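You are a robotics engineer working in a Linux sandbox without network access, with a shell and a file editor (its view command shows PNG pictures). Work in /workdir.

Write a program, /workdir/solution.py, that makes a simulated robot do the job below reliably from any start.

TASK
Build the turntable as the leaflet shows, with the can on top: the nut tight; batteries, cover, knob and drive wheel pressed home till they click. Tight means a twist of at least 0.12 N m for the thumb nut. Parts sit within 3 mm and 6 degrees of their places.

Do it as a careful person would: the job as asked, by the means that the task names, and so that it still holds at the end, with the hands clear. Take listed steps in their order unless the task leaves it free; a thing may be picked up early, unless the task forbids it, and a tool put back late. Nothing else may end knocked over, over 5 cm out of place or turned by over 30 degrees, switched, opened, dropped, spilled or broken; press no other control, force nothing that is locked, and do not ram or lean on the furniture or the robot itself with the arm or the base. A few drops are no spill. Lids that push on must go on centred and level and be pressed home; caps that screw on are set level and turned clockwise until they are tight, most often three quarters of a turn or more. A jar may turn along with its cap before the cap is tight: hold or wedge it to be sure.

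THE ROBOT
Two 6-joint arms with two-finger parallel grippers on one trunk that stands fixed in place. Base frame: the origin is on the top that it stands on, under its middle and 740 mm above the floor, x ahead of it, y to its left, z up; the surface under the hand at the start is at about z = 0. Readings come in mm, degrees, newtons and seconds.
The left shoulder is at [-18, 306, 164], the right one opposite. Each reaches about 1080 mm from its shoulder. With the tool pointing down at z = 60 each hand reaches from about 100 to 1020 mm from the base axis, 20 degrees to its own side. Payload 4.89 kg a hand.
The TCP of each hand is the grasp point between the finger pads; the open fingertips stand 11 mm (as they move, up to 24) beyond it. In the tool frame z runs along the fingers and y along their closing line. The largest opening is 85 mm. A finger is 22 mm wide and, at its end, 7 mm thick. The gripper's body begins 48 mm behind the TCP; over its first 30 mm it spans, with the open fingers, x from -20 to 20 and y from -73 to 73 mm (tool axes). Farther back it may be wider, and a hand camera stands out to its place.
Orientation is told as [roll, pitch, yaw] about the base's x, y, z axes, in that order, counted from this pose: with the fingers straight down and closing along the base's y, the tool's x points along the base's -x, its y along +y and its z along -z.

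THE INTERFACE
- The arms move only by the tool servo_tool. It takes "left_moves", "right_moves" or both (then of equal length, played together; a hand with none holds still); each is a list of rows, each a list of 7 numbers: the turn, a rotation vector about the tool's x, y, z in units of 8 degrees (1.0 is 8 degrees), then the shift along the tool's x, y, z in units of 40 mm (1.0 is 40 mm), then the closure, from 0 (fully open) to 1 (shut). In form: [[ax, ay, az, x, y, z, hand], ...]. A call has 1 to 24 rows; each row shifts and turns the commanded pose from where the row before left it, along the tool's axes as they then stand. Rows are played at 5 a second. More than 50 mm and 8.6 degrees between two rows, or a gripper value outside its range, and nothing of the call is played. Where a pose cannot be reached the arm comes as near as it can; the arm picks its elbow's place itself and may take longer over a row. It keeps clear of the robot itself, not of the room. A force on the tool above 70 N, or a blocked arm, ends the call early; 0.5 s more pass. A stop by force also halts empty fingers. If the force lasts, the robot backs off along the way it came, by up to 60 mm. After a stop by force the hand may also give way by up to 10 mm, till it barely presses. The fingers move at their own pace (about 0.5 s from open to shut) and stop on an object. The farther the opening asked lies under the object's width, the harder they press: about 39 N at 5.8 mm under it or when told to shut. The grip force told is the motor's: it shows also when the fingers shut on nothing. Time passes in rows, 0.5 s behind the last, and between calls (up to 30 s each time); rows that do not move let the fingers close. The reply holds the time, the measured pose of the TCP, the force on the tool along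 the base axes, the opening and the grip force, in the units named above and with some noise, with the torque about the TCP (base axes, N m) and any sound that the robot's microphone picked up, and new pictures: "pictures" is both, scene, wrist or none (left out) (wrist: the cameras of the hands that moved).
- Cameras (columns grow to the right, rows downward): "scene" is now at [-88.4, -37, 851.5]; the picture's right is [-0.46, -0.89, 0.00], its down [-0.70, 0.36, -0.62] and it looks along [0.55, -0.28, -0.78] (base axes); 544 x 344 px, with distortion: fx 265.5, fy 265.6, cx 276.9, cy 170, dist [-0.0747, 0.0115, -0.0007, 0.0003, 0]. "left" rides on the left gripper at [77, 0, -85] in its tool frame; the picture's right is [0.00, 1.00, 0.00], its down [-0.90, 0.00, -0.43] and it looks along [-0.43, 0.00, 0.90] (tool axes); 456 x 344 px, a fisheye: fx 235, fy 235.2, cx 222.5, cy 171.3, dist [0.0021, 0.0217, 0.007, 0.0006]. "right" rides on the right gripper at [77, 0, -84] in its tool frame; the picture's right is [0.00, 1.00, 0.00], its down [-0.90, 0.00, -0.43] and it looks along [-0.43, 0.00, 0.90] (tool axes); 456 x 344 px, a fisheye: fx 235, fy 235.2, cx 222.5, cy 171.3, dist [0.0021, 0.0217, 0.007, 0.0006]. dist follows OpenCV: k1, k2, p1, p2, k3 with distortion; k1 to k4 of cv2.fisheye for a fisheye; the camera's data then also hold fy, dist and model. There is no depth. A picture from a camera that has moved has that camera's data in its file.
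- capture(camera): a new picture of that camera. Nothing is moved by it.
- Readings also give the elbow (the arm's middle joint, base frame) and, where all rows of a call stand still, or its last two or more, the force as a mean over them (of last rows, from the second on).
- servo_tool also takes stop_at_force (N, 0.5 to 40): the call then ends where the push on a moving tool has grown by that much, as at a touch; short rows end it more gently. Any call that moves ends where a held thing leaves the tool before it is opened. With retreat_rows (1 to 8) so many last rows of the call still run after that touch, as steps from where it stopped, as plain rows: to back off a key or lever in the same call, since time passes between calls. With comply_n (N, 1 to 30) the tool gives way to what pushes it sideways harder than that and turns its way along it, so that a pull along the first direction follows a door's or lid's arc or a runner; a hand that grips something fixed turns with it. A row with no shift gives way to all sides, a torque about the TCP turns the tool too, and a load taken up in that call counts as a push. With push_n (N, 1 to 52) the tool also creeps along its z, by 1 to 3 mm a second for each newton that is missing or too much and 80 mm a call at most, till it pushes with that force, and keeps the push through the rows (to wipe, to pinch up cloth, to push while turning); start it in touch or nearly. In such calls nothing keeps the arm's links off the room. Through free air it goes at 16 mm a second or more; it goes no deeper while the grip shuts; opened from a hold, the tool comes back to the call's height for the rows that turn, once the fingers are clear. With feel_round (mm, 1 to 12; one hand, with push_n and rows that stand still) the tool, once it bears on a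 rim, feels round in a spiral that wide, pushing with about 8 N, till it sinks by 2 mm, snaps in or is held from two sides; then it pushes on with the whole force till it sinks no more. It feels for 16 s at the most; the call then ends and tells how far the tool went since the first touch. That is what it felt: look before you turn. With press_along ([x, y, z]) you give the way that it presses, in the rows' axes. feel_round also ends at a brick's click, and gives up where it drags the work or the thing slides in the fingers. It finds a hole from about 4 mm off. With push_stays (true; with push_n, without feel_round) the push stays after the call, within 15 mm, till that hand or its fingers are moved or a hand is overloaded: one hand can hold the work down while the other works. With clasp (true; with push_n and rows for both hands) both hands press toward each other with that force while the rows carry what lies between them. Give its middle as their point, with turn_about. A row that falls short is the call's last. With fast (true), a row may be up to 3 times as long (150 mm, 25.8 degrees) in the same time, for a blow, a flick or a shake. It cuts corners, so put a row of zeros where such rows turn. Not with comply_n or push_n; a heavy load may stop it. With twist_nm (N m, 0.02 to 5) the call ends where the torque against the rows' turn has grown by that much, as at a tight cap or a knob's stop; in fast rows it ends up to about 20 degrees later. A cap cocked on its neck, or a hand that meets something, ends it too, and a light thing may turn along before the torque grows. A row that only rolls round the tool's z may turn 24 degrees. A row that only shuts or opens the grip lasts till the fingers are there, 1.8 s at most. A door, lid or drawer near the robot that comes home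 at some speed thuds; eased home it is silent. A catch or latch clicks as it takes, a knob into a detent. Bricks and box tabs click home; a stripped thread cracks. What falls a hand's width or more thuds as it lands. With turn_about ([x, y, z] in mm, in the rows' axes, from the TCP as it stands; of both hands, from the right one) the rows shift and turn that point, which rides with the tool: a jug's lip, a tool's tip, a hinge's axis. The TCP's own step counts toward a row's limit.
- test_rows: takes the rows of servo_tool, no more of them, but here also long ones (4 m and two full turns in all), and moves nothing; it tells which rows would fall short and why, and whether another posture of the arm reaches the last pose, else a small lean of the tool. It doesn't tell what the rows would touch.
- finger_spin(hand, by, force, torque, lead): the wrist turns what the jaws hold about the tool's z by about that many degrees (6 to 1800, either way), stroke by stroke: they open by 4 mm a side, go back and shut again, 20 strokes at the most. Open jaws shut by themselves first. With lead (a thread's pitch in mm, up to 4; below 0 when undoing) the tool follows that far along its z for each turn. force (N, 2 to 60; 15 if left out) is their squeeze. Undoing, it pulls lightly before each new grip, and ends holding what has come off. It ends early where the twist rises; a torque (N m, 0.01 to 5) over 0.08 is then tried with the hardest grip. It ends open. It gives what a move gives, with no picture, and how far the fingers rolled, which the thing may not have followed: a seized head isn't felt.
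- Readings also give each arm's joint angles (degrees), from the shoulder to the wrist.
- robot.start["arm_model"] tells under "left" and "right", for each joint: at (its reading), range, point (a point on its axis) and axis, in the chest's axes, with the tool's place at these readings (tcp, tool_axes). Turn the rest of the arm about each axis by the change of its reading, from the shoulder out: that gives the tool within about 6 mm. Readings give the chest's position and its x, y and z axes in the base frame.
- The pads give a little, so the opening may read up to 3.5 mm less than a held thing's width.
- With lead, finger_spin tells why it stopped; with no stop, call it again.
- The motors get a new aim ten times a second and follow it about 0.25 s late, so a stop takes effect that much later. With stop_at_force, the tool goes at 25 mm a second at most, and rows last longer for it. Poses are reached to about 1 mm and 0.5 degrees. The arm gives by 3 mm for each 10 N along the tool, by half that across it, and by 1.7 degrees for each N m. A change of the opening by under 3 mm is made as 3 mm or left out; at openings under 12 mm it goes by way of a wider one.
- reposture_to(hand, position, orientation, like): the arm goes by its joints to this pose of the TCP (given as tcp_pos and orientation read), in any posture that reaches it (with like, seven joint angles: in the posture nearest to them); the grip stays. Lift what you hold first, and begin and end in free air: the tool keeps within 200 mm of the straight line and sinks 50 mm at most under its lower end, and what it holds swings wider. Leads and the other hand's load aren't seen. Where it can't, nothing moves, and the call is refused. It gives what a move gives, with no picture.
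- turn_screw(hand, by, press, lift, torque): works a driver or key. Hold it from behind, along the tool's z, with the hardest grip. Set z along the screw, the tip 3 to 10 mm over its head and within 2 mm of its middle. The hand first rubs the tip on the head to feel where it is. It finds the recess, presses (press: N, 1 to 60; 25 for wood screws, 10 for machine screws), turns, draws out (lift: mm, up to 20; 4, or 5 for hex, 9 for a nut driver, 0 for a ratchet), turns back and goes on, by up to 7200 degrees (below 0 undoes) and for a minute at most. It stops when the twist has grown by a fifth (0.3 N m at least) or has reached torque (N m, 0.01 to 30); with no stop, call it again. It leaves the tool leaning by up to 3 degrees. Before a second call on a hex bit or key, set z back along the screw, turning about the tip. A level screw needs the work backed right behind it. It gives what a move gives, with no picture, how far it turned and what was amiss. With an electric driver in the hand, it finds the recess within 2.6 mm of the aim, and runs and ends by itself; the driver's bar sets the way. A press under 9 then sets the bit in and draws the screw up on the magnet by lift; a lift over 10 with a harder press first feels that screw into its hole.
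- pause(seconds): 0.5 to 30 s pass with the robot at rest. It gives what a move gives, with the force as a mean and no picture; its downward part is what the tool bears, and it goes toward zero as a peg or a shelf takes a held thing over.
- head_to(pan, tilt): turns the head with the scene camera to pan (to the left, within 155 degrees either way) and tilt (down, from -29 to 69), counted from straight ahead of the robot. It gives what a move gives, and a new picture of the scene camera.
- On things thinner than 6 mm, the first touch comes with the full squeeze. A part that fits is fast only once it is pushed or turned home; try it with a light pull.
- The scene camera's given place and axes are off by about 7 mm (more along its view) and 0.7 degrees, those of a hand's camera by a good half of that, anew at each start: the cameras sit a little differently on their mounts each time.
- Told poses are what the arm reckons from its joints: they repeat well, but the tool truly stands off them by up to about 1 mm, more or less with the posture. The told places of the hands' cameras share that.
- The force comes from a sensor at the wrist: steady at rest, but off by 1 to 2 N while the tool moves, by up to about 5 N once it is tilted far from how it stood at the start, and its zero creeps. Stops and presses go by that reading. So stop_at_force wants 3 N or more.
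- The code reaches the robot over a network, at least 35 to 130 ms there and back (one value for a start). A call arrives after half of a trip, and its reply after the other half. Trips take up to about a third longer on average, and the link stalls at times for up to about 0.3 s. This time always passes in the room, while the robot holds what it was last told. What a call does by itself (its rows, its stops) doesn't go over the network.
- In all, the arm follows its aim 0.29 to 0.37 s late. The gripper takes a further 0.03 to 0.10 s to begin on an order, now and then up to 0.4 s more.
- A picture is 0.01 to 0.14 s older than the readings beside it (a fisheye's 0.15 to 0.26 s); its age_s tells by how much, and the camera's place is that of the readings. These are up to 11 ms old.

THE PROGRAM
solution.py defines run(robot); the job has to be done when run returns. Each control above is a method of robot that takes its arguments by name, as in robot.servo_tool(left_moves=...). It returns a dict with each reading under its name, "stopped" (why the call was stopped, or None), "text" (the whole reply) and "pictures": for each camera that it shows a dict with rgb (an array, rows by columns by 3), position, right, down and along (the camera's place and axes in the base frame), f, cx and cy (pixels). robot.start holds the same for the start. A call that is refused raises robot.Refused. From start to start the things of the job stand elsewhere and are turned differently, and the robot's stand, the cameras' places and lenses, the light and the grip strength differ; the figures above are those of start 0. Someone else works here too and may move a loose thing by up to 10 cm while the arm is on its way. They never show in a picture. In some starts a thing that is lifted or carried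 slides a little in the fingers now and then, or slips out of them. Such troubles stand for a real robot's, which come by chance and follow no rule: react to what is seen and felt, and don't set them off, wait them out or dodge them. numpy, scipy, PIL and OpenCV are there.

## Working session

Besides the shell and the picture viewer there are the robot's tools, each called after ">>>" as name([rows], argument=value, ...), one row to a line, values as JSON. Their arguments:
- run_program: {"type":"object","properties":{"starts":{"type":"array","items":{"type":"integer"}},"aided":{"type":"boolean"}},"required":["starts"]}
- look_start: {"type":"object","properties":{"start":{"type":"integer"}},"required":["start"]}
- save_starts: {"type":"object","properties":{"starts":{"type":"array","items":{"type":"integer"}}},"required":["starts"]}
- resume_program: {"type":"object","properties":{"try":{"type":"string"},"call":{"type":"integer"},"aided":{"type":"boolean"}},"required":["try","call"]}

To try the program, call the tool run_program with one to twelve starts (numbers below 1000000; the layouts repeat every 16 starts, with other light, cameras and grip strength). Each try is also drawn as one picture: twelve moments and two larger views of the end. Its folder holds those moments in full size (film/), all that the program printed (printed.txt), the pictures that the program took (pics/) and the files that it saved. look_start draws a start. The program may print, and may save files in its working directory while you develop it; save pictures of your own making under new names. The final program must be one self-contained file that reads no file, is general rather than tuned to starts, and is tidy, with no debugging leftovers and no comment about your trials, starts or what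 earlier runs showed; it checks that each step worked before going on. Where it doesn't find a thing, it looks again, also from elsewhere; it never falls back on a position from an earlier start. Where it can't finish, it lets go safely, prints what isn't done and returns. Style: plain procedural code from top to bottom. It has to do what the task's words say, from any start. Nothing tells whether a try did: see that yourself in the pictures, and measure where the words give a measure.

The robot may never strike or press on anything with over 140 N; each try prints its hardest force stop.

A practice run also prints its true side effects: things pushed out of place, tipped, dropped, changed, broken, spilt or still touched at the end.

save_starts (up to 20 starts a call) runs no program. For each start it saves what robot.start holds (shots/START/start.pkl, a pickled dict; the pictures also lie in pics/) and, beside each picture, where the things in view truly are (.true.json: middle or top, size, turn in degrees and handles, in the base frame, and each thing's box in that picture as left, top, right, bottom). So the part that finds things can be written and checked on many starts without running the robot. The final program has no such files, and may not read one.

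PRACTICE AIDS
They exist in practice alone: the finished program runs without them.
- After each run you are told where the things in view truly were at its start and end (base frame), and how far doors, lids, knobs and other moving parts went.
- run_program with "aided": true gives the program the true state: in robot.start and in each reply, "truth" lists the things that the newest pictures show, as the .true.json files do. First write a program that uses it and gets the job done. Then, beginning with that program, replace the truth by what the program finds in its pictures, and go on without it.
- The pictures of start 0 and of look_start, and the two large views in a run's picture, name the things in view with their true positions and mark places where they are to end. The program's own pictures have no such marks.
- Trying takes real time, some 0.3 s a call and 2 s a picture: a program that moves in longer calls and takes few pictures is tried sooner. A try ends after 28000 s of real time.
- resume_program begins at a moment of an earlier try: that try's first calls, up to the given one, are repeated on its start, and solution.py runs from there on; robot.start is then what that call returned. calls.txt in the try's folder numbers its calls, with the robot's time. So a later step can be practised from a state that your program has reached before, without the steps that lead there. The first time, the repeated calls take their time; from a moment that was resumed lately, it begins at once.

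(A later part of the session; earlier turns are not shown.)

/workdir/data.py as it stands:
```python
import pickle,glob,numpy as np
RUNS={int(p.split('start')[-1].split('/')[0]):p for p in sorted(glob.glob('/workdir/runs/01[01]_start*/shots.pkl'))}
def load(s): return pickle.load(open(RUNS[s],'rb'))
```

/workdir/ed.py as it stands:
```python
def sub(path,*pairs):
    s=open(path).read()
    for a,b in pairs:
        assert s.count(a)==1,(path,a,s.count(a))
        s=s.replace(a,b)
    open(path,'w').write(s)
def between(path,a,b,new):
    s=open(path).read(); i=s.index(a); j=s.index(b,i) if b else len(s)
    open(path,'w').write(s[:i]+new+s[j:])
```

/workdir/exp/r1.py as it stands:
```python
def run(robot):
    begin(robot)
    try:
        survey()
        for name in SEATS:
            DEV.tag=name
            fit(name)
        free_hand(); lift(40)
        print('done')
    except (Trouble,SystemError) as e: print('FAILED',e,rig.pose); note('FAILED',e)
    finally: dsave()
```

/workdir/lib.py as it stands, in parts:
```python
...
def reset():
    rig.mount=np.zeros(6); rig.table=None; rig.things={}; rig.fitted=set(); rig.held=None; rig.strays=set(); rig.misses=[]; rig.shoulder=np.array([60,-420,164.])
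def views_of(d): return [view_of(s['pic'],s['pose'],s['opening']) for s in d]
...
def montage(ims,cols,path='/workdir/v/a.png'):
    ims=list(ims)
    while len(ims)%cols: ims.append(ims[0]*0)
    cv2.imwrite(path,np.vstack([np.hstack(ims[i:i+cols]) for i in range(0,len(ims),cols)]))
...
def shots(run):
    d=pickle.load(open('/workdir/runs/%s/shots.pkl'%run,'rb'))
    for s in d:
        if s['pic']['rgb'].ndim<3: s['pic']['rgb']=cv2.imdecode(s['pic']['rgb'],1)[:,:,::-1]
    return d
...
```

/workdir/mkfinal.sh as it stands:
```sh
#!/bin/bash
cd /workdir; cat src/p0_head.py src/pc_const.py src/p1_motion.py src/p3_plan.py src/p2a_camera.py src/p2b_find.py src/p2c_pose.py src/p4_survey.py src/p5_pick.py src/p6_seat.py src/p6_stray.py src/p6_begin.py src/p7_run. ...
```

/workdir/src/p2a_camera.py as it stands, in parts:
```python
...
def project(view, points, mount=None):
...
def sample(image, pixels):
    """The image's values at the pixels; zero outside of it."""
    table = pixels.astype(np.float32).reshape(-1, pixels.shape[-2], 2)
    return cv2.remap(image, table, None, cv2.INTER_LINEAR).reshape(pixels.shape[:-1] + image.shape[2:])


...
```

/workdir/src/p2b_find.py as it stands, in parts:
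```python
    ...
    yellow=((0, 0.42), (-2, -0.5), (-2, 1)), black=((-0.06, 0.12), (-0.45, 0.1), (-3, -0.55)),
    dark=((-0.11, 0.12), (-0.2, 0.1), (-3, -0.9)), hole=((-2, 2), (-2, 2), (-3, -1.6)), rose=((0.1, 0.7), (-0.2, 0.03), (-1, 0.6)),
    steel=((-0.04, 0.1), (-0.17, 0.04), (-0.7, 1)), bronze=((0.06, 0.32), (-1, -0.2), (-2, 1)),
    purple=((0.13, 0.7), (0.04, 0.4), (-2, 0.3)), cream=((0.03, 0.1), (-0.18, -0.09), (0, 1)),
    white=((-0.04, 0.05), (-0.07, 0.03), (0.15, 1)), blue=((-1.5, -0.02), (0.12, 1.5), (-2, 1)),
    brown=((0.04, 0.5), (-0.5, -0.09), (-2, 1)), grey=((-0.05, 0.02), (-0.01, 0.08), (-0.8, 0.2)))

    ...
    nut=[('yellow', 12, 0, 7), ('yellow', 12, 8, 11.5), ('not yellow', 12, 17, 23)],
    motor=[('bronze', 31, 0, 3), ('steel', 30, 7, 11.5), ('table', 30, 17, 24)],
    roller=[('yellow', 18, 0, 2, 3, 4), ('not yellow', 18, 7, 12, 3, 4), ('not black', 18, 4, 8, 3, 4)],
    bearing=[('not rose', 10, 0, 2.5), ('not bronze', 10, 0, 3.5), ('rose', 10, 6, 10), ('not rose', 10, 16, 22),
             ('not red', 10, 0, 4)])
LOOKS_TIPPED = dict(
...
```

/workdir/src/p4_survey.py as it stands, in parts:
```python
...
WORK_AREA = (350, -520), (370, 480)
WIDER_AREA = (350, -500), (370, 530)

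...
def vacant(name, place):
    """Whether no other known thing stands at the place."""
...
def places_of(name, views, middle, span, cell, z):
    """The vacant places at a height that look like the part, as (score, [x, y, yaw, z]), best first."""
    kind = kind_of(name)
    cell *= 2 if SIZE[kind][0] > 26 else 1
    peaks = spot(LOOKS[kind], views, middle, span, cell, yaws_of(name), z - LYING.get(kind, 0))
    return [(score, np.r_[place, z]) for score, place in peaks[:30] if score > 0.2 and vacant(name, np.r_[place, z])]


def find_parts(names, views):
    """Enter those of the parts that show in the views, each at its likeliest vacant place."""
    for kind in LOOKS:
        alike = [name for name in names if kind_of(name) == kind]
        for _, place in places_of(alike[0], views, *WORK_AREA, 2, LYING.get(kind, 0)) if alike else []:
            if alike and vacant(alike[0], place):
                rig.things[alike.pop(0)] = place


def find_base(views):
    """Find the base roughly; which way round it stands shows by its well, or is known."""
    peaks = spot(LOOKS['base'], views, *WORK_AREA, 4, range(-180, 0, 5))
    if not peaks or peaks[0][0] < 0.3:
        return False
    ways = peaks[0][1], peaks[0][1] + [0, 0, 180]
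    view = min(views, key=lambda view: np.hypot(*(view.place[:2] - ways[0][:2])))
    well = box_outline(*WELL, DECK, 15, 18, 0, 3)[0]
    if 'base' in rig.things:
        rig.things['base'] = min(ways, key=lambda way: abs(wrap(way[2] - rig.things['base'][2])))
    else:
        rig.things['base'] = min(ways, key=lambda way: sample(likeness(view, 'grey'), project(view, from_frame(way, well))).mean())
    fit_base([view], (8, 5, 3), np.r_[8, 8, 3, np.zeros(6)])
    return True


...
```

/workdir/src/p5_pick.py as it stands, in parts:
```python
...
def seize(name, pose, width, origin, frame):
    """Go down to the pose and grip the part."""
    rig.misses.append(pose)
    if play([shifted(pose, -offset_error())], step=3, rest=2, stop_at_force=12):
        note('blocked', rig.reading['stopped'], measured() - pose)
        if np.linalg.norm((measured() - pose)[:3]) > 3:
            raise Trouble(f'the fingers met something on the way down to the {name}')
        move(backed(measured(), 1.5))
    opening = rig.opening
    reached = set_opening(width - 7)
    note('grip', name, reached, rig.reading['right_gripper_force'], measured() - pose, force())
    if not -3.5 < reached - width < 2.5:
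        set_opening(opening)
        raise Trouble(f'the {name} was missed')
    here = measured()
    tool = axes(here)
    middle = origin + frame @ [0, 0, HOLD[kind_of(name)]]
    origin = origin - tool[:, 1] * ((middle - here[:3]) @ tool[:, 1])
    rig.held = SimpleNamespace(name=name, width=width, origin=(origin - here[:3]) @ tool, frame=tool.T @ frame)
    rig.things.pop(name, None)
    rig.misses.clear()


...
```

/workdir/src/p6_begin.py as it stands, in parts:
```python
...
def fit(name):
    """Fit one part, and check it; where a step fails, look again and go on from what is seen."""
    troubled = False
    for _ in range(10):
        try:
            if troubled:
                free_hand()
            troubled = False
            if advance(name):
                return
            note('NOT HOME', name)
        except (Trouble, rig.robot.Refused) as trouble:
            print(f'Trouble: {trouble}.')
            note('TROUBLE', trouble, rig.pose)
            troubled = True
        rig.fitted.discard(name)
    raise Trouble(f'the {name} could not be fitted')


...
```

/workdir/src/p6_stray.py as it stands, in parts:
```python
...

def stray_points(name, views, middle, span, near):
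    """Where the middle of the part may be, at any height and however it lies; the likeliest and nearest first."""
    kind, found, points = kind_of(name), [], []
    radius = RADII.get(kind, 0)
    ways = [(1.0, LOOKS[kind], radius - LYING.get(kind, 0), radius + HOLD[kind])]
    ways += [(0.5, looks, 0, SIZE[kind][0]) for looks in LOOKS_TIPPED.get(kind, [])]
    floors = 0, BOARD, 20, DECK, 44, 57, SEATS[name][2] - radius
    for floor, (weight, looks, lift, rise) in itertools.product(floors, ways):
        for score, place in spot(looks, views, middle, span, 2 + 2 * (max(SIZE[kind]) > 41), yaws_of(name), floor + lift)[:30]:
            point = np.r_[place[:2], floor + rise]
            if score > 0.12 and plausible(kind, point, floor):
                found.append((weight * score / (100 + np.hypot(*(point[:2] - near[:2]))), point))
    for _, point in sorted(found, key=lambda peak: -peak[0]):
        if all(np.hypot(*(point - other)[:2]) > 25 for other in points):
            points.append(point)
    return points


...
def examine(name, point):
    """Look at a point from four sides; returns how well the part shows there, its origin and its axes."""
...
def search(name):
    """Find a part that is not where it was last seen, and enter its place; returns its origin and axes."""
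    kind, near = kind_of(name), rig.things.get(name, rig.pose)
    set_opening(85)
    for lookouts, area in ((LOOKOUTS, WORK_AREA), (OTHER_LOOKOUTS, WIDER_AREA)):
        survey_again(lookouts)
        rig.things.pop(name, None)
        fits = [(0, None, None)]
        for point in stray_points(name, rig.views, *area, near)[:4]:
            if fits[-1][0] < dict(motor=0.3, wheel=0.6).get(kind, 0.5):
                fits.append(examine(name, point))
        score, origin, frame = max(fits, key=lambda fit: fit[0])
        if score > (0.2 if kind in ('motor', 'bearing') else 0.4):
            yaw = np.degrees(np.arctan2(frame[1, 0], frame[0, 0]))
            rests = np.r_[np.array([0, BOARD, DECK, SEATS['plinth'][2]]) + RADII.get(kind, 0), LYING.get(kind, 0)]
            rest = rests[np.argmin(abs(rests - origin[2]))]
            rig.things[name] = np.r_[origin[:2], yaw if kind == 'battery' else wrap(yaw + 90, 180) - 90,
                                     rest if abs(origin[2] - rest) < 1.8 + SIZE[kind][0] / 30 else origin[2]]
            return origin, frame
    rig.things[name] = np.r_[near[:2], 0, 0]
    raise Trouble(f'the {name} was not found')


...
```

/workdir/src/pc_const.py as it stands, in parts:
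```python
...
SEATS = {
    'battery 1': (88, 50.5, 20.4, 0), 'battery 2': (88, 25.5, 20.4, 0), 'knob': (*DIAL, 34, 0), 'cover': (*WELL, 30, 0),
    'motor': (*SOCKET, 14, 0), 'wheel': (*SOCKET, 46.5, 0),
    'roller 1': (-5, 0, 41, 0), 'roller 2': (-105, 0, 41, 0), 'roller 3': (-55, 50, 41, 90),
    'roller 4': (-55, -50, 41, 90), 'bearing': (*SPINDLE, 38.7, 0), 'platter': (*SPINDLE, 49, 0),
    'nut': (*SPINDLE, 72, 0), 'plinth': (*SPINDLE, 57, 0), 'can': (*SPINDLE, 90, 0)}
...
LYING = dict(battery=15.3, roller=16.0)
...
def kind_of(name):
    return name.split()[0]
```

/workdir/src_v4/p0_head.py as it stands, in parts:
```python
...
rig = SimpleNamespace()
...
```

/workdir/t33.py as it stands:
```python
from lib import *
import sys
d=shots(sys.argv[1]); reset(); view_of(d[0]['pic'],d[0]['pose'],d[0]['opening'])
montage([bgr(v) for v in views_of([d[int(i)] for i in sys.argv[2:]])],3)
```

View /workdir/v/a.png

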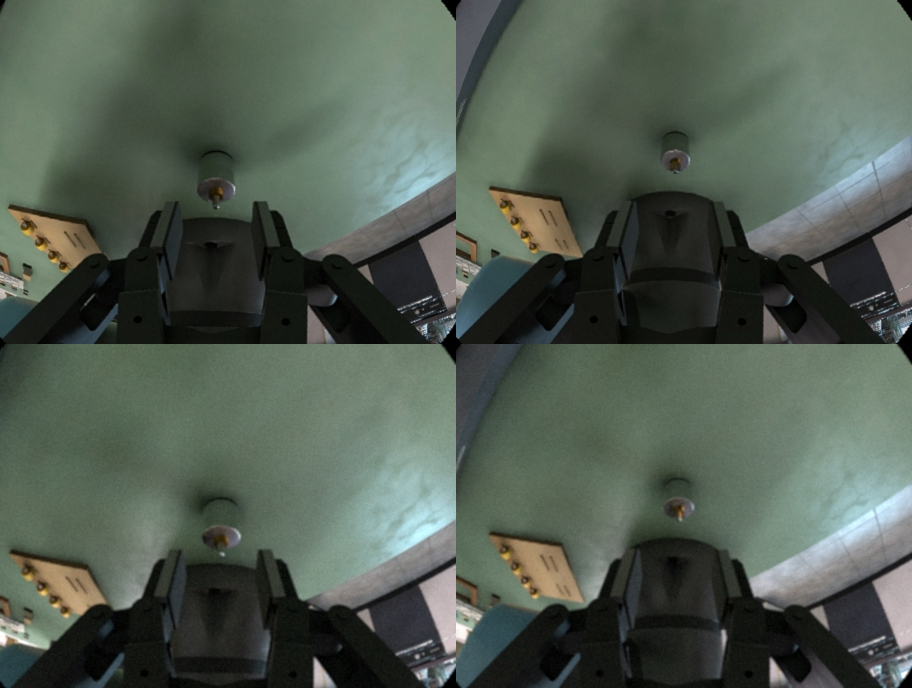

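```bash
cd /workdir && cp -r src src_v5 && cat > /tmp/e.py <<'E'
from ed import *
sub('src/p2b_find.py',
("""    dark=((-0.11, 0.12), (-0.2, 0.1), (-3, -0.9)), hole=((-2, 2), (-2, 2), (-3, -1.6)), rose=((0.1, 0.7), (-0.2, 0.03), (-1, 0.6)),
    steel=((-0.04, 0.1), (-0.17, 0.04), (-0.7, 1)), bronze=((0.06, 0.32), (-1, -0.2), (-2, 1)),
""","""    dark=((-0.11, 0.12), (-0.2, 0.1), (-3, -0.9)), hole=((-2, 2), (-2, 2), (-3, -1.6)),
    steel=((-0.04, 0.1), (-0.17, 0.04), (-0.7, 1)), bronze=((0.06, 0.32), (-1, -0.13), (-2, 1)),
"""),
("""grey=((-0.05, 0.02), (-0.01, 0.08), (-0.8, 0.2)))""","""grey=((-0.05, 0.02), (-0.01, 0.08), (-0.8, 0.2)),
    rose=((0.08, 0.7), (-0.17, 0.04), (-1, 0.7)))"""),
("""('steel', 30, 7, 11.5), ('table', 30, 17, 24)],""","""('steel', 30, 7, 11.5), ('not cream', 30, 7, 11.5), ('table', 30, 17, 24)],"""),
("""    bearing=[('not rose', 10, 0, 2.5), ('not bronze', 10, 0, 3.5), ('rose', 10, 6, 10), ('not rose', 10, 16, 22),
             ('not red', 10, 0, 4)])""","""    bearing=[('not brown', 10, 0, 3.5), ('not red', 10, 0, 4), ('rose', 10, 6, 10), ('not table', 10, 5, 11),
             ('not rose', 10, 16, 22)])"""))
between('src/p4_survey.py','def find_parts(','def find_base(','''def find_parts(names, views):
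    """Enter those of the parts that show in the views, the clearest first, each at its likeliest vacant place."""
    wanted = {kind: [name for name in names if kind_of(name) == kind] for kind in map(kind_of, names)}
    peaks = [(score, place, alike) for kind, alike in wanted.items()
             for score, place in places_of(alike[0], views, *WORK_AREA, 2, LYING.get(kind, 0))]
    for _, place, alike in sorted(peaks, key=lambda peak: -peak[0]):
        if alike and vacant(alike[0], place):
            rig.things[alike.pop(0)] = place


''')
sub('src/p6_stray.py',
('''def stray_points(name, views, middle, span, near):
    """Where the middle of the part may be, at any height and however it lies; the likeliest and nearest first."""
''','''def stray_points(name, views, middle, span, near, tried=()):
    """Where the middle of the part may be, at any height and however it lies; the likeliest and nearest first.

    Each point that has been tried counts against its surroundings, and makes nearness count for less.
    """
'''),
('''                found.append((weight * score / (100 + np.hypot(*(point[:2] - near[:2]))), point))
''','''                doubt = 2 ** sum(np.hypot(*(point - other)[:2]) < 40 for other in tried)
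                remoteness = 100 * (1 + len(tried)) + np.hypot(*(point[:2] - near[:2]))
                found.append((weight * score / doubt / remoteness, point))
'''),
('''        fits = [(0, None, None)]
        for point in stray_points(name, rig.views, *area, near)[:4]:
            if fits[-1][0] < dict(motor=0.3, wheel=0.6).get(kind, 0.5):
                fits.append(examine(name, point))
''','''        fits = [(0, None, None)]
        for point in stray_points(name, rig.views, *area, near, rig.tried)[:4]:
            if fits[-1][0] < dict(motor=0.3, wheel=0.6).get(kind, 0.5):
                fits.append(examine(name, point))
                rig.tried.append(point)
'''))
sub('src/p5_pick.py',('''    rig.misses.clear()
''','''    rig.misses, rig.tried = [], []
'''))
sub('src/p6_begin.py',('''    troubled = False
    for _ in range(10):''','''    rig.tried, troubled = [], False
    for _ in range(10):'''))
E
cat ed.py; PYTHONPATH=. python /tmp/e.py; grep -n "def find_base" src/p4_survey.py; sed -i 's/Pool(8)/Pool(2)/' t34.py
cat > t46.py <<'E'
from lib import *
S=pickle.load(open('surv.pkl','rb')); T=pickle.load(open('laytruth.pkl','rb'))
for run,s in S.items():
    L=int(run.split('start')[1])%16
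    reset(); V=views_of(s['shots']); rig.mount=s['mount']; rig.things={k:s['things'][k] for k in('base','leaflet')}
    find_parts(['can','plinth'],V); find_parts(SEATS,V)
    bad=[(n,rig.things.get(n)) for n in SEATS if n not in rig.things or np.hypot(*(rig.things[n][:2]-np.array(T[L][kind_of(n)])).T).min()>6]
    if bad: print(run,bad)
print('ok')
E
python t46.py
```

```text
def sub(path,*pairs):
    s=open(path).read()
    for a,b in pairs:
        assert s.count(a)==1,(path,a,s.count(a))
        s=s.replace(a,b)
    open(path,'w').write(s)
def between(path,a,b,new):
    s=open(path).read(); i=s.index(a); j=s.index(b,i) if b else len(s)
    open(path,'w').write(s[:i]+new+s[j:])
79:def find_base(views):
029_start21 [('can', array([ 512., -808.,    0.,    0.]))]
032_start24 [('can', array([ 518., -784.,    0.,    0.]))]
032_start30 [('plinth', array([ 410., -680.,    0.,    0.])), ('can', array([ 528., -748.,    0.,    0.]))]
036_start63 [('can', array([ 380., -868.,    0.,    0.]))]
038_start63 [('can', array([ 380., -868.,    0.,    0.]))]
ok
```

```bash
cd /workdir && python t34.py 2>&1 | cut -c1-150; cat t22.py
```

```text
033_start32 61 examine knob [ 264.  -636.     8.5] 0.58 [ 262.75 -627.77   11.57] [-15. -99.  -4.]
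    examine knob [ 228.  -614.    65.5] 0.12 [ 214.74 -614.91   81.4 ] [ 58.  80. -14.]  => 0.58
033_start32 309 examine plinth [ 188. -470.   20.] 0.54 [ 184.04 -470.24   -1.3 ] [21. -3. 98.]
    examine plinth [ 230. -444.   77.] 0.28 [ 213.06 -464.76   33.22] [-54. -36.  76.]  => 0.54
033_start32 195 examine bearing [ 236. -636.   12.] 0.54 [ 232.3  -638.93   10.85] [53. 85.  5.]
    examine bearing [ 200. -612.   69.] 0.17 [ 187.   -623.57   80.09] [ 63. -18.  75.]  => 0.54
033_start32 191 examine bearing [ 274. -632.   56.] 0.33 [ 274.33 -638.07   47.04] [  5. -98.  20.]
    examine bearing [ 314. -608.   69.] 0.2 [ 299.1  -601.     79.92] [-33. -48.  81.]  => 0.20
033_start35 327 examine wheel [ 394.  -492.    37.5] 0.82 [ 392.7  -492.49   32.18] [ -1.  -1. 100.]
    examine wheel [ 406. -524.   32.] 0.4 [ 407.63 -531.1    33.7 ] [ 68.  59. -44.]  => 0.82
033_start35 331 examine wheel [ 388. -558.   32.] 0.53 [ 382.72 -561.72   37.83] [ 38.  27. -89.]
    examine wheel [ 406. -522.   32.] 0.45 [ 410.3  -530.02   32.61] [ 17.  74. -65.]  => 0.53
033_start46 227 examine plinth [ 454. -566.   52.] 0.65 [ 455.77 -562.14   40.43] [-12. -28.  95.]  => 0.65
033_start42 39 examine battery 2 [ 374. -496.   39.] 0.74 [ 373.04 -495.82   40.65] [   9. -100.   -2.]  => 0.74
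033_start42 25 examine battery 1 [ 382. -326.    7.] 0.7 [ 381.73 -325.12    8.19] [12. 99. -0.]
    examine battery 1 [ 346. -366.   64.] 0.14 [ 342.37 -362.53   72.69] [ 12. -91. -39.]  => 0.70
033_start32 121 examine cover [ 282. -648.   21.] 0.58 [ 283.53 -650.84   21.  ] [  2. -57.  82.]  => 0.58
033_start32 271 examine platter [ 366. -296.   26.] 0.62 [ 366.13 -293.26   19.04] [ 1. 24. 97.]  => 0.62
033_start32 37 examine battery 2 [ 334. -346.   17.] 0.69 [ 336.11 -340.71   24.56] [-15. -56.  82.]
    examine battery 2 [ 304. -370.   64.] 0.15 [ 290.51 -380.72   81.48] [-32. -68. -66.]  => 0.69
033_start42 71 examine motor [ 198. -600.   16.] 0.37 [ 196.94 -599.67    1.75] [  3.  -6. 100.]
    examine motor [ 238.  -578.    44.5] 0.35 [ 228.43 -601.42   23.35] [85.  5. 52.]  => 0.37
033_start42 181 examine nut [ 324. -654.    6.] 0.76 [ 323.92 -653.93   12.29] [  -1.   -0. -100.]
    examine nut [ 284. -628.   63.] 0.2 [ 272.79 -634.36   75.78] [67. 74. -3.]  => 0.76
from lib import *
import sys
# candidates offline: run, index of first lookout view, name, near x y
run,i,name=sys.argv[1],int(sys.argv[2]),sys.argv[3]
reset(); d=shots(run); V=views_of(d[:1]+d[i:i+6])[1:]
rig.mount=d[i]['mount']; rig.things=dict(d[i+6]['things']); rig.fitted=set(d[i+6]['fitted']); rig.things.pop(name,None)
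print(np.array(stray_points(name,V,*WORK_AREA,np.array(sys.argv[4:6],float))[:6]).round().tolist())
```

```bash
cd /workdir && grep -h -A1 -E "examine (bearing|motor)" runs/0{28,29,31,32,33,36}*/log.txt runs/038_start{111,63,68,70,74,76,77,78,86,90,95}/log.txt | grep -v '^--' | sed 's/  */ /g' | cut -c1-110
```

```text
[39] examine motor [ 332. -674. 16.] 0.33 [ 331.7 -675.9 0.8] [ -1. 5. 100.]
[39] examine motor [ 300. -634. 44.5] 0.32 [ 329.4 -624.3 21.1] [-11. 94. 34.]
[39] plan motor (array([ 331.7, -675.9, 42.6, -61.4, 0. , 0. ]), array([ 369. , -486.6, 56.6, -39.8, 0. , 0. ]
[62] examine bearing [ 200. -698. 12.] 0.63 [ 199.3 -700. -0.8] [ -0. 1. 100.]
[62] plan bearing (array([ 199.3, -700. , 26.1, -90.8, 0. , 0. ]), array([ 326.2, -414.5, 64.8, -30.9, 0. , 0.
[119] examine motor [ 160. -666. 16.] 0.36 [ 159. -666.8 1.1] [ 1. 2. 100.]
[119] plan motor (array([ 159. , -666.8, 42.6, -105.3, 0. , 0. ]), array([ 378. , -550.4, 56.6, -45.2, 0. , 0.
[171] examine bearing [ 124. -846. 12.] 0.68 [ 121.3 -847.4 -0.7] [ 0. -1. 100.]
[171] plan bearing (array([ 121.3, -847.4, 26.1, -98.5, 0. , 0. ]), array([ 339.5, -477.4, 64.8, -45.1, 0. , 0
[181] examine bearing [ 188. -784. 12.] 0.66 [ 185.1 -785.6 -0.4] [ -2. 1. 100.]
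[181] plan bearing (array([ 185.1, -785.6, 26.1, -82.9, 0. , 0. ]), array([ 339.6, -477.2, 64.8, -45. , 0. , 0
[59] examine motor [ 192. -640. 12.5] 0.5 [ 194.7 -624.9 12.1] [-27. -96. 4.]
[59] examine motor [ 210. -622. 56.5] 0.28 [ 217. -613.1 21.3] [19. 85. 50.]
[59] set right motor 88 0 78
[69] examine motor [ 294. -770. 16.] 0.4 [ 295.1 -768.8 1. ] [ -3. -1. 100.]
[69] plan motor (array([ 295.1, -768.8, 42.6, -72.4, 0. , 0. ]), array([ 351.6, -506.3, 56.6, -40.9, 0. , 0. ]
[94] examine bearing [ 164. -744. 12.] 0.67 [ 161.3 -747. -0.2] [ -2. 3. 100.]
[94] plan bearing (array([ 161.3, -747. , 26.1, -88.7, 0. , 0. ]), array([ 424.1, -446.6, 64.8, -22.5, 0. , 0.
[145] examine motor [ 260. -528. 56.5] 0.56 [ 262.5 -527.9 32. ] [-10. 1. 100.]
[145] examine motor [ 226. -542. 44.5] 0.45 [ 246.4 -540.1 38.4] [46. 42. 79.]
[145] plan motor (array([ 262.5, -527.9, 74.6, -99.7, 0. , 0. ]), array([ 362. , -504.4, 56.6, -36.6, 0. , 0. 
[191] examine bearing [ 274. -632. 56.] 0.33 [ 274.2 -638.5 46.9] [ 2. -98. 18.]
[191] examine bearing [ 338. -636. 22.] 0.24 [ 322.1 -629.5 5.6] [-12. -94. 32.]
[195] examine bearing [ 238. -638. 12.] 0.38 [ 232.4 -639. 11.3] [56. 82. 15.]
[195] examine bearing [ 206. -612. 22.] 0.17 [ 225.4 -621.1 12.1] [-55. -78. 29.]
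[199] examine bearing [ 204. -612. 12.] 0.17 [ 223.4 -624. 18.1] [-52. -86. 3.]
[199] examine bearing [ 234. -636. 12.] 0.39 [ 236.7 -630.9 10.7] [-54. -84. 11.]
[203] examine bearing [ 364. -624. 44.] 0.2 [ 356.7 -606.4 42.6] [ 97. -25. 7.]
[203] examine bearing [ 334. -622. 69.] 0.19 [ 334.2 -605. 50.1] [-15. -93. 34.]
[203] set right bearing 84 0 46
[213] examine bearing [ 238. -638. 12.] 0.37 [ 237.1 -631.5 11.2] [-53. -84. 9.]
[213] examine bearing [ 196. -606. 56.] 0.06 [ 199.8 -603.4 71.3] [-63. -77. 14.]
[217] examine bearing [ 276. -634. 50.7] 0.31 [ 274.6 -636.7 46.3] [ 4. -99. 10.]
[217] examine bearing [ 336. -636. 22.] 0.25 [ 320.2 -630.3 4.3] [-17. -91. 37.]
[221] examine bearing [ 364. -624. 44.] 0.19 [ 356.3 -608.2 42.9] [ 97. -24. 7.]
[221] examine bearing [ 352. -648. 56.] 0.12 [ 332.4 -635.8 46. ] [ 57. -73. 38.]
[225] examine bearing [ 386. -714. 22.] 0.29 [ 389.6 -727.2 33.7] [-20. 64. 74.]
[225] examine bearing [ 366. -750. 22.] 0.28 [ 379.2 -746.2 33.9] [-66. -11. 74.]
[225] set right bearing 85 0 42
[235] examine bearing [ 236. -636. 12.] 0.31 [ 235.9 -629.9 6.7] [-15. -71. 69.]
[235] examine bearing [ 196. -606. 56.] 0.06 [ 192.3 -622.1 71.1] [46. 88. 16.]
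[239] examine bearing [ 276. -634. 50.7] 0.31 [ 274.9 -637.3 46.9] [ 6. -99. 13.]
[239] examine bearing [ 338. -636. 12.] 0.22 [ 321.9 -632. 0.3] [-13. -92. 36.]
[243] examine bearing [ 364. -624. 44.] 0.19 [ 375. -612.9 26. ] [-94. 26. 20.]
[243] examine bearing [ 382. -586. 69.] 0.13 [ 386.9 -571.3 76.4] [-96. 18. 21.]
[247] examine bearing [ 386. -714. 22.] 0.27 [ 390.2 -727.3 34.2] [-25. 63. 74.]
[247] examine bearing [ 366. -750. 22.] 0.28 [ 379. -745.7 34.1] [-67. -18. 72.]
[247] set right bearing 47 0 146
[257] examine bearing [ 310. -722. 5.] 0.64 [ 309.4 -721.7 -1.2] [ -0. 0. 100.]
[257] examine bearing [ 268. -680. 22.] 0.35 [ 248.1 -682.4 7. ] [63. 66. 40.]
[257] plan bearing (array([ 309.4, -721.7, 26.1, -62.1, 0. , 0. ]), array([ 313.2, -437.9, 64.8, -36.6, 0. , 0
[571] examine bearing [ 302. -470. 37.] 0.66 [ 301.2 -470.9 31.4] [ 3. 4. 100.]
[571] examine bearing [ 256. -490. 22.] -0.0 [ 249.7 -474.2 31.6] [-93. -24. 26.]
[571] plan bearing (array([ 301.2, -470.9, 58.1, -36.5, 0. , 0. ]), array([ 326.6, -416. , 64.8, -30.6, 0. , 0
[71] examine motor [ 198. -602. 26.5] 0.39 [ 196.8 -600.7 1.4] [ 3. -1. 100.]
[71] examine motor [ 234. -576. 44.5] 0.41 [ 230.3 -603. 20.4] [88. 18. 45.]
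[71] plan motor (array([ 198.6, -601. , 43.2, -9. , 5. , 0. ]), array([ 359.8, -495.6, 57.2, -36.9, 5. , 0. ])
[133] examine bearing [ 192. -686. 12.] 0.67 [ 193.2 -688.9 -0.4] [ -1. -1. 100.]
[133] examine bearing [ 230. -654. 69.] 0.08 [ 232.9 -650.5 61.2] [-27. -50. 82.]
[133] plan bearing (array([ 193.2, -688.9, 26.1, -89.8, 0. , 0. ]), array([ 294.4, -442.9, 64.8, -66.8, 0. , 0
[143] examine bearing [ 202. -692. 12.] 0.66 [ 200.2 -694.2 -0.4] [ 4. -1. 100.]
[143] examine bearing [ 228. -656. 62.] 0.07 [ 237.2 -649.7 69.9] [-10. -59. 80.]
[143] plan bearing (array([ 200.2, -694.2, 26.1, -85.4, 0. , 0. ]), array([ 294.3, -442.5, 64.8, -66.8, 0. , 0
[89] examine motor [ 354. -512. 44.5] 0.35 [ 353.8 -501.9 28.7] [ 27. -83. 48.]
[89] examine motor [ 356. -552. 56.5] 0.6 [ 353.4 -537. 43.6] [ 8. -100. 4.]
[89] set right motor 88 0 78
[99] examine motor [ 302. -120. 16.] 0.33 [ 302.2 -120.8 0.3] [ -1. 5. 100.]
[99] plan motor (array([ 302.2, -120.8, 42.6, 34.7, 0. , 0. ]), array([ 492. , -466. , 56.6, -22.5, 0. , 0. ])
[185] examine bearing [ 378. -608. 5.] 0.59 [ 379.1 -607. -0.4] [ -2. -6. 100.]
[185] examine bearing [ 402. -596. 69.] 0.15 [ 406.3 -610.7 65.3] [ 97. -23. 2.]
[185] plan bearing (array([ 379.1, -607. , 26.1, -101.9, 0. , 0. ]), array([ 444.1, -398.6, 64.8, -22.6, 0. , 
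[80] examine motor [ 300. -542. 48.] 0.53 [ 306.9 -545.2 32.5] [-19. 11. 98.]
[80] examine motor [ 296. -582. 44.5] 0.44 [ 314.8 -566.4 48.7] [-46. 78. 42.]
[80] set right motor 12 0 302
[90] examine motor [ 258. -720. 16.] 0.32 [ 258. -719.1 0.7] [ 4. -3. 100.]
[90] plan motor (array([ 258. , -719.1, 42.6, -77.1, 0. , 0. ]), array([ 440.7, -525.5, 56.6, -38.7, 0. , 0. ]
[152] examine bearing [ 110. -780. 5.] 0.63 [ 109.5 -780.3 0.1] [ -2. 0. 100.]
[152] examine bearing [ 76. -744. 22.] -0.05 [ 78. -728.4 34.9] [-89. -45. 5.]
[152] plan bearing (array([ 109.5, -780.3, 26.1, -95.5, 0. , 0. ]), array([ 394.3, -457.5, 64.8, -23.9, 0. , 0
[162] examine bearing [ 334. -514. 37.] 0.6 [ 333.3 -514.4 31.4] [ 0. -3. 100.]
[162] examine bearing [ 298. -500. 12.] 0.16 [ 310.3 -514.1 19.3] [89. -2. 45.]
[162] plan bearing (array([ 333.3, -514.4, 58.1, -38.8, 0. , 0. ]), array([ 394.1, -457.6, 64.8, -23.5, 0. , 0
[79] examine motor [ 212. -560. 12.5] 0.48 [ 227.6 -561.4 12.6] [-100. 9. 0.]
[79] examine motor [ 248. -600. 44.5] 0.21 [ 268.3 -575.9 25.9] [ 19. -19. 96.]
[79] set right motor 90 0 74
[89] examine motor [ 310. -762. 12.5] 0.49 [ 297.8 -750.2 12.7] [ 69. -72. 1.]
[89] set right motor 90 0 74
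[99] examine motor [ 294. -842. 16.] 0.36 [ 293.3 -841.6 0.3] [ -1. 1. 100.]
[99] plan motor (array([ 293.3, -841.6, 42.6, -82.3, 0. , 0. ]), array([ 410.4, -509.9, 56.6, -36.8, 0. , 0. ]
[109] examine motor [ 312. -792. 16.] 0.35 [ 312.1 -792. 0.2] [ 3. 1. 100.]
[109] plan motor (array([ 312.1, -792. , 42.6, -75.7, 0. , 0. ]), array([ 410.5, -509.9, 56.6, -36.8, 0. , 0. 
[119] examine motor [ 322. -758. 16.] 0.37 [ 322.9 -757.6 0.6] [ -0. 1. 100.]
[119] plan motor (array([ 322.9, -757.6, 42.6, -64.9, 0. , 0. ]), array([ 411. , -510.2, 56.6, -36.6, 0. , 0. 
[154] examine bearing [ 346. -600. 5.] 0.69 [ 347.5 -599.2 -0.5] [ -6. 0. 100.]
[154] examine bearing [ 356. -572. 50.7] 0.15 [ 373.8 -558.8 31.5] [-21. 61. 76.]
[154] plan bearing (array([ 347.5, -599.2, 26.1, -93.5, 0. , 0. ]), array([ 443.3, -398.1, 64.8, -22.5, 0. , 0
[63] examine bearing [ 222. -720. 5.] 0.65 [ 221.8 -719.2 -0.5] [ -0. -1. 100.]
[63] plan bearing (array([ 221.8, -719.2, 26.1, -79.4, 0. , 0. ]), array([ 334.9, -438.6, 64.8, -37.7, 0. , 0.
```

```bash
cd /workdir && cat > t47.py <<'E'
from t34 import *
J=[('033_start32',i,'bearing',p) for i,p in ((195,(238,-638,12)),(199,(220,-620,12)),(213,(238,-638,12)),(235,(236,-636,12)),(203,(350,-624,44)),(217,(300,-634,30)),(225,(380,-730,22)),(247,(380,-730,22)),(257,(310,-722,5)))]+[('038_start79',i,'bearing',p) for i,p in ((62,(380,-72,12)),(70,(360,-70,12)),(92,(404,-10,12)),(118,(330,-68,12)))]
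for r in Pool(2).imap(job,J): print(r)
E
python t47.py 2>&1 | sed 's/  */ /g'| cut -c1-150; python t29.py 2>&1 | tail -1; head -12 t29.py
```

```text
033_start32 195 examine bearing [ 236. -636. 12.] 0.54 [ 232.3 -638.93 10.85] [53. 85. 5.]
 examine bearing [ 200. -612. 69.] 0.17 [ 187. -623.57 80.09] [ 63. -18. 75.] => 0.54
033_start32 199 examine bearing [ 236. -636. 12.] 0.3 [ 235.85 -630.07 8.24] [ -4. -75. 66.]
 examine bearing [ 206. -612. 12.] 0.2 [ 225.41 -624.51 19.2 ] [-53. -84. 7.] => 0.30
033_start32 213 examine bearing [ 236. -636. 12.] 0.51 [ 236.99 -631.12 10.92] [-51. -85. 11.]
 examine bearing [ 206. -612. 22.] 0.27 [ 220.01 -630.78 8.37] [55. 81. 19.] => 0.51
033_start32 235 examine bearing [ 236. -636. 12.] 0.53 [ 232.66 -637.98 11.16] [58. 80. 16.]
 examine bearing [ 206. -612. 22.] 0.23 [ 220.68 -633.25 18.93] [37. 93. 0.] => 0.53
033_start32 203 examine bearing [ 364. -624. 44.] 0.19 [ 355.93 -607.15 43.97] [ 96. -24. 12.]
 examine bearing [ 352. -648. 56.] 0.11 [ 336.66 -635.71 52.37] [ 50. -73. 47.] => 0.19
033_start32 217 examine bearing [ 274. -634. 50.7] 0.32 [ 275.37 -637.19 47.33] [ 6. -99. 14.]
 examine bearing [ 314. -606. 69.] 0.2 [ 298.54 -599.29 80.35] [-24. -53. 81.] => 0.20
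033_start32 225 examine bearing [ 386. -714. 22.] 0.29 [ 389.63 -727.44 33.78] [-19. 66. 73.]
 examine bearing [ 366. -750. 22.] 0.29 [ 379.38 -746.21 34.05] [-62. -19. 77.] => 0.00
033_start32 247 examine bearing [ 384. -716. 22.] 0.28 [ 389.88 -727.36 34.32] [-21. 65. 73.]
 examine bearing [ 366. -750. 22.] 0.27 [ 383.87 -753.15 33.5 ] [-38. -24. 89.] => 0.00
033_start32 257 examine bearing [ 310. -722. 5.] 0.64 [ 309.29 -721.66 -1.17] [ -0. 1. 100.]
 examine bearing [ 270. -682. 22.] 0.45 [ 258.14 -680.74 5.19] [-96. 10. 27.] => 0.64
038_start79 62 examine bearing [396. -74. 12.] 0.3 [393.02 -72.62 4.52] [99. 7. 12.]
 examine bearing [340. -68. 12.] 0.29 [355.66 -65.77 3.13] [ 1. -100. 8.] => 0.00
038_start79 70 examine bearing [394. -74. 12.] 0.36 [396.28 -58.78 0.68] [96. -3. 29.]
 examine bearing [320. -66. 12.] 0.3 [319.99 -70.98 2.16] [ -1. 100. 6.] => 0.00
038_start79 92 examine bearing [404. -8. 12.] 0.34 [397.74 -22.28 2.36] [99. -9. 6.]
 examine bearing [408. 30. 12.] 0.32 [403.75 25.76 1.97] [99. -4. 10.] => 0.00
038_start79 118 examine bearing [318. -66. 12.] 0.29 [301.56 -59.29 2.45] [ 9. -100. 3.]
 examine bearing [356. -70. 12.] 0.33 [356.52 -65.78 2.38] [ 6. -100. 7.] => 0.00
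ValueError: need at least one array to concatenate
# crops of 4 examine views: run idx x y z [size]
from lib import *
import sys
ims=[]
a=sys.argv[1:]
while a:
    run,i,x,y,z,w=a[:6]; a=a[6:]; i=int(i); p=np.array([x,y,z],float); w=float(w)
    d=shots(run); reset(); view_of(d[0]['pic'],d[0]['pose'],d[0]['opening']); rig.mount=d[i]['mount']
    for v in views_of(d[i:i+4]):
        c=project(v,p); s=w*v.focal[0]/np.linalg.norm(p-v.place)
        px=(c+(np.indices((300,300)).T/150-1)*s).astype(np.float32)
        ims.append(cv2.remap(bgr(v),px,None,cv2.INTER_CUBIC))
```

```bash
cd /workdir && python t29.py 033_start32 191 235 -635 12 40 033_start32 209 235 -635 12 40; python t33.py 033_start32 213 214; cp v/a.png v/b.png; python t29.py 033_start32 191 235 -635 12 40 033_start32 209 235 -635 12 40; grep -n -E "^\[(203|225|247|257)\]" runs/033_start32/log.txt | sed 's/  */ /g' | cut -c1-170
```

```text
213:[203] examine bearing [ 364. -624. 44.] 0.2 [ 356.7 -606.4 42.6] [ 97. -25. 7.]
214:[203] examine bearing [ 334. -622. 69.] 0.19 [ 334.2 -605. 50.1] [-15. -93. 34.]
215:[203] set right bearing 84 0 46
216:[203] set right bearing 84 90 580
217:[203] TROUBLE no way was found to take the bearing as it lies [ 364.2 -650.3 93. 76.4 0. 0. ]
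226:[225] examine bearing [ 386. -714. 22.] 0.29 [ 389.6 -727.2 33.7] [-20. 64. 74.]
227:[225] examine bearing [ 366. -750. 22.] 0.28 [ 379.2 -746.2 33.9] [-66. -11. 74.]
228:[225] set right bearing 85 0 42
229:[225] set right bearing 85 90 588
230:[225] TROUBLE no way was found to take the bearing as it lies [ 363.7 -748.7 71. 65.8 -0. 0. ]
239:[247] examine bearing [ 386. -714. 22.] 0.27 [ 390.2 -727.3 34.2] [-25. 63. 74.]
240:[247] examine bearing [ 366. -750. 22.] 0.28 [ 379. -745.7 34.1] [-67. -18. 72.]
241:[247] set right bearing 47 0 146
242:[247] grip 18.6 [ 232. -648.3 25.5 -101.7 20. 0. ] [ 302.2 -727.2 26.8 -101.7 -26.7 -0. ] [11.2 0. 24.1] 24
243:[247] grip bearing 25.1 35.0 [ 0.3 -0.6 0.6 -0.2 -0.2 0.1] [0.8 1.4 0.8]
244:[247] carry 9 [46.3 46.3 46.3 32.1 27.9 27.9 27.7 24.6 23.8] 65.90175828371497
245:[247] sunk [290.2 22.1 -33.7] [0.9 0.2 5.3]
246:[247] NOT HOME bearing
249:[257] examine bearing [ 310. -722. 5.] 0.64 [ 309.4 -721.7 -1.2] [ -0. 0. 100.]
250:[257] examine bearing [ 268. -680. 22.] 0.35 [ 248.1 -682.4 7. ] [63. 66. 40.]
251:[257] plan bearing (array([ 309.4, -721.7, 26.1, -62.1, 0. , 0. ]), array([ 313.2, -437.9, 64.8, -36.6, 0. , 0. ]))
252:[257] grip bearing 23.8 34.6 [-0.1 0. -0.9 0.2 -0.2 0. ] [0.2 0.6 1.3]
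253:[257] carry 26 [20.9 31.3 56.2 56.2 56.2 56.2 56.2 59.2 59.2 73.4 88.7 90.2 90.2] 36.33293400980145
```

View /workdir/v/a.png

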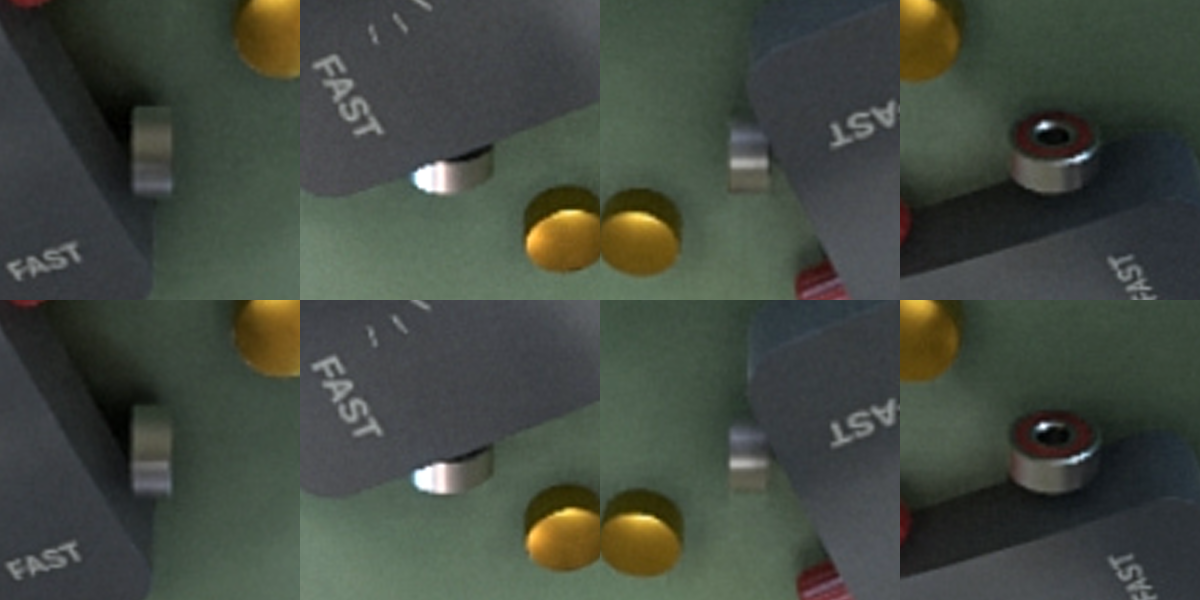

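```bash
cd /workdir && cat > t48.py <<'E'
from lib import *
d=shots('038_start79'); reset(); V=views_of(d[:5]); rig.mount=d[20]['mount']; W=views_of(d[74:80])
T=pickle.load(open('laytruth.pkl','rb'))
xs=np.arange(-200,800,2.);ys=np.arange(-1150,150,2.)
P=np.stack(np.broadcast_arrays(xs[:,None],ys,0.),-1); ims=[]
for views in (V,W):
    acc=0;ws=0
    for v in views:
        px=project(v,P); r=P-v.place; w=sample(v.clear,px)*(r[...,2]**2/(r**2).sum(2))**2
        acc=acc+w[...,None]**3*sample(v.rgb.astype(np.float32),px); ws=ws+w**3
    im=np.clip(acc/(ws[...,None]+1e-4)*110,0,255).astype(np.uint8)[::-1,::-1,::-1].copy()
    f=lambda x,y:(int((ys[-1]-y)/2),int((xs[-1]-x)/2))
    for A in (WORK_AREA,WIDER_AREA): cv2.rectangle(im,f(*np.subtract(*A)),f(*np.add(*A)),(0,255,255),1)
    for L in T.values():
        for k,l in L.items():
            for p in l: cv2.circle(im,f(*p),1,(0,0,255),-1)
    ims.append(im)
montage(ims,2)
E
python t48.py
```

```text
(no output)
```

View /workdir/v/a.png

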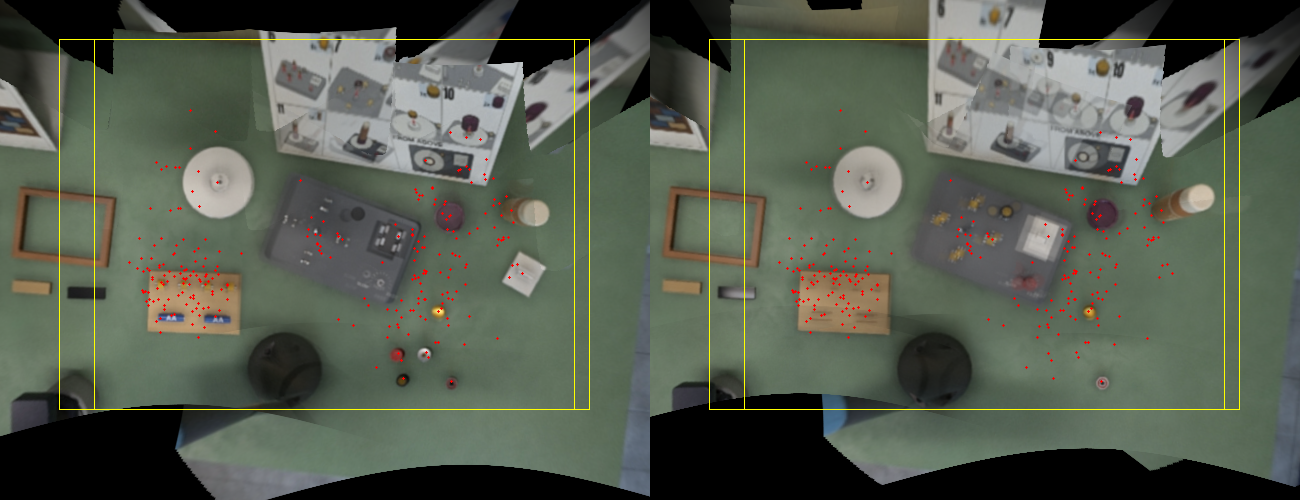

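```bash
cd /workdir && cat > /tmp/e.py <<'E'
from ed import *
sub('src/p4_survey.py',("WIDER_AREA = (350, -500), (370, 530)","WIDER_AREA = (315, -500), (405, 530)"))
sub('src/p6_stray.py',("if score > (0.2 if kind in ('motor', 'bearing') else 0.4):","if score > dict(motor=0.2, bearing=0.3).get(kind, 0.4):"))
E
PYTHONPATH=. python /tmp/e.py; ./mk.sh exp/r1.py
```

```text
(no output)
```

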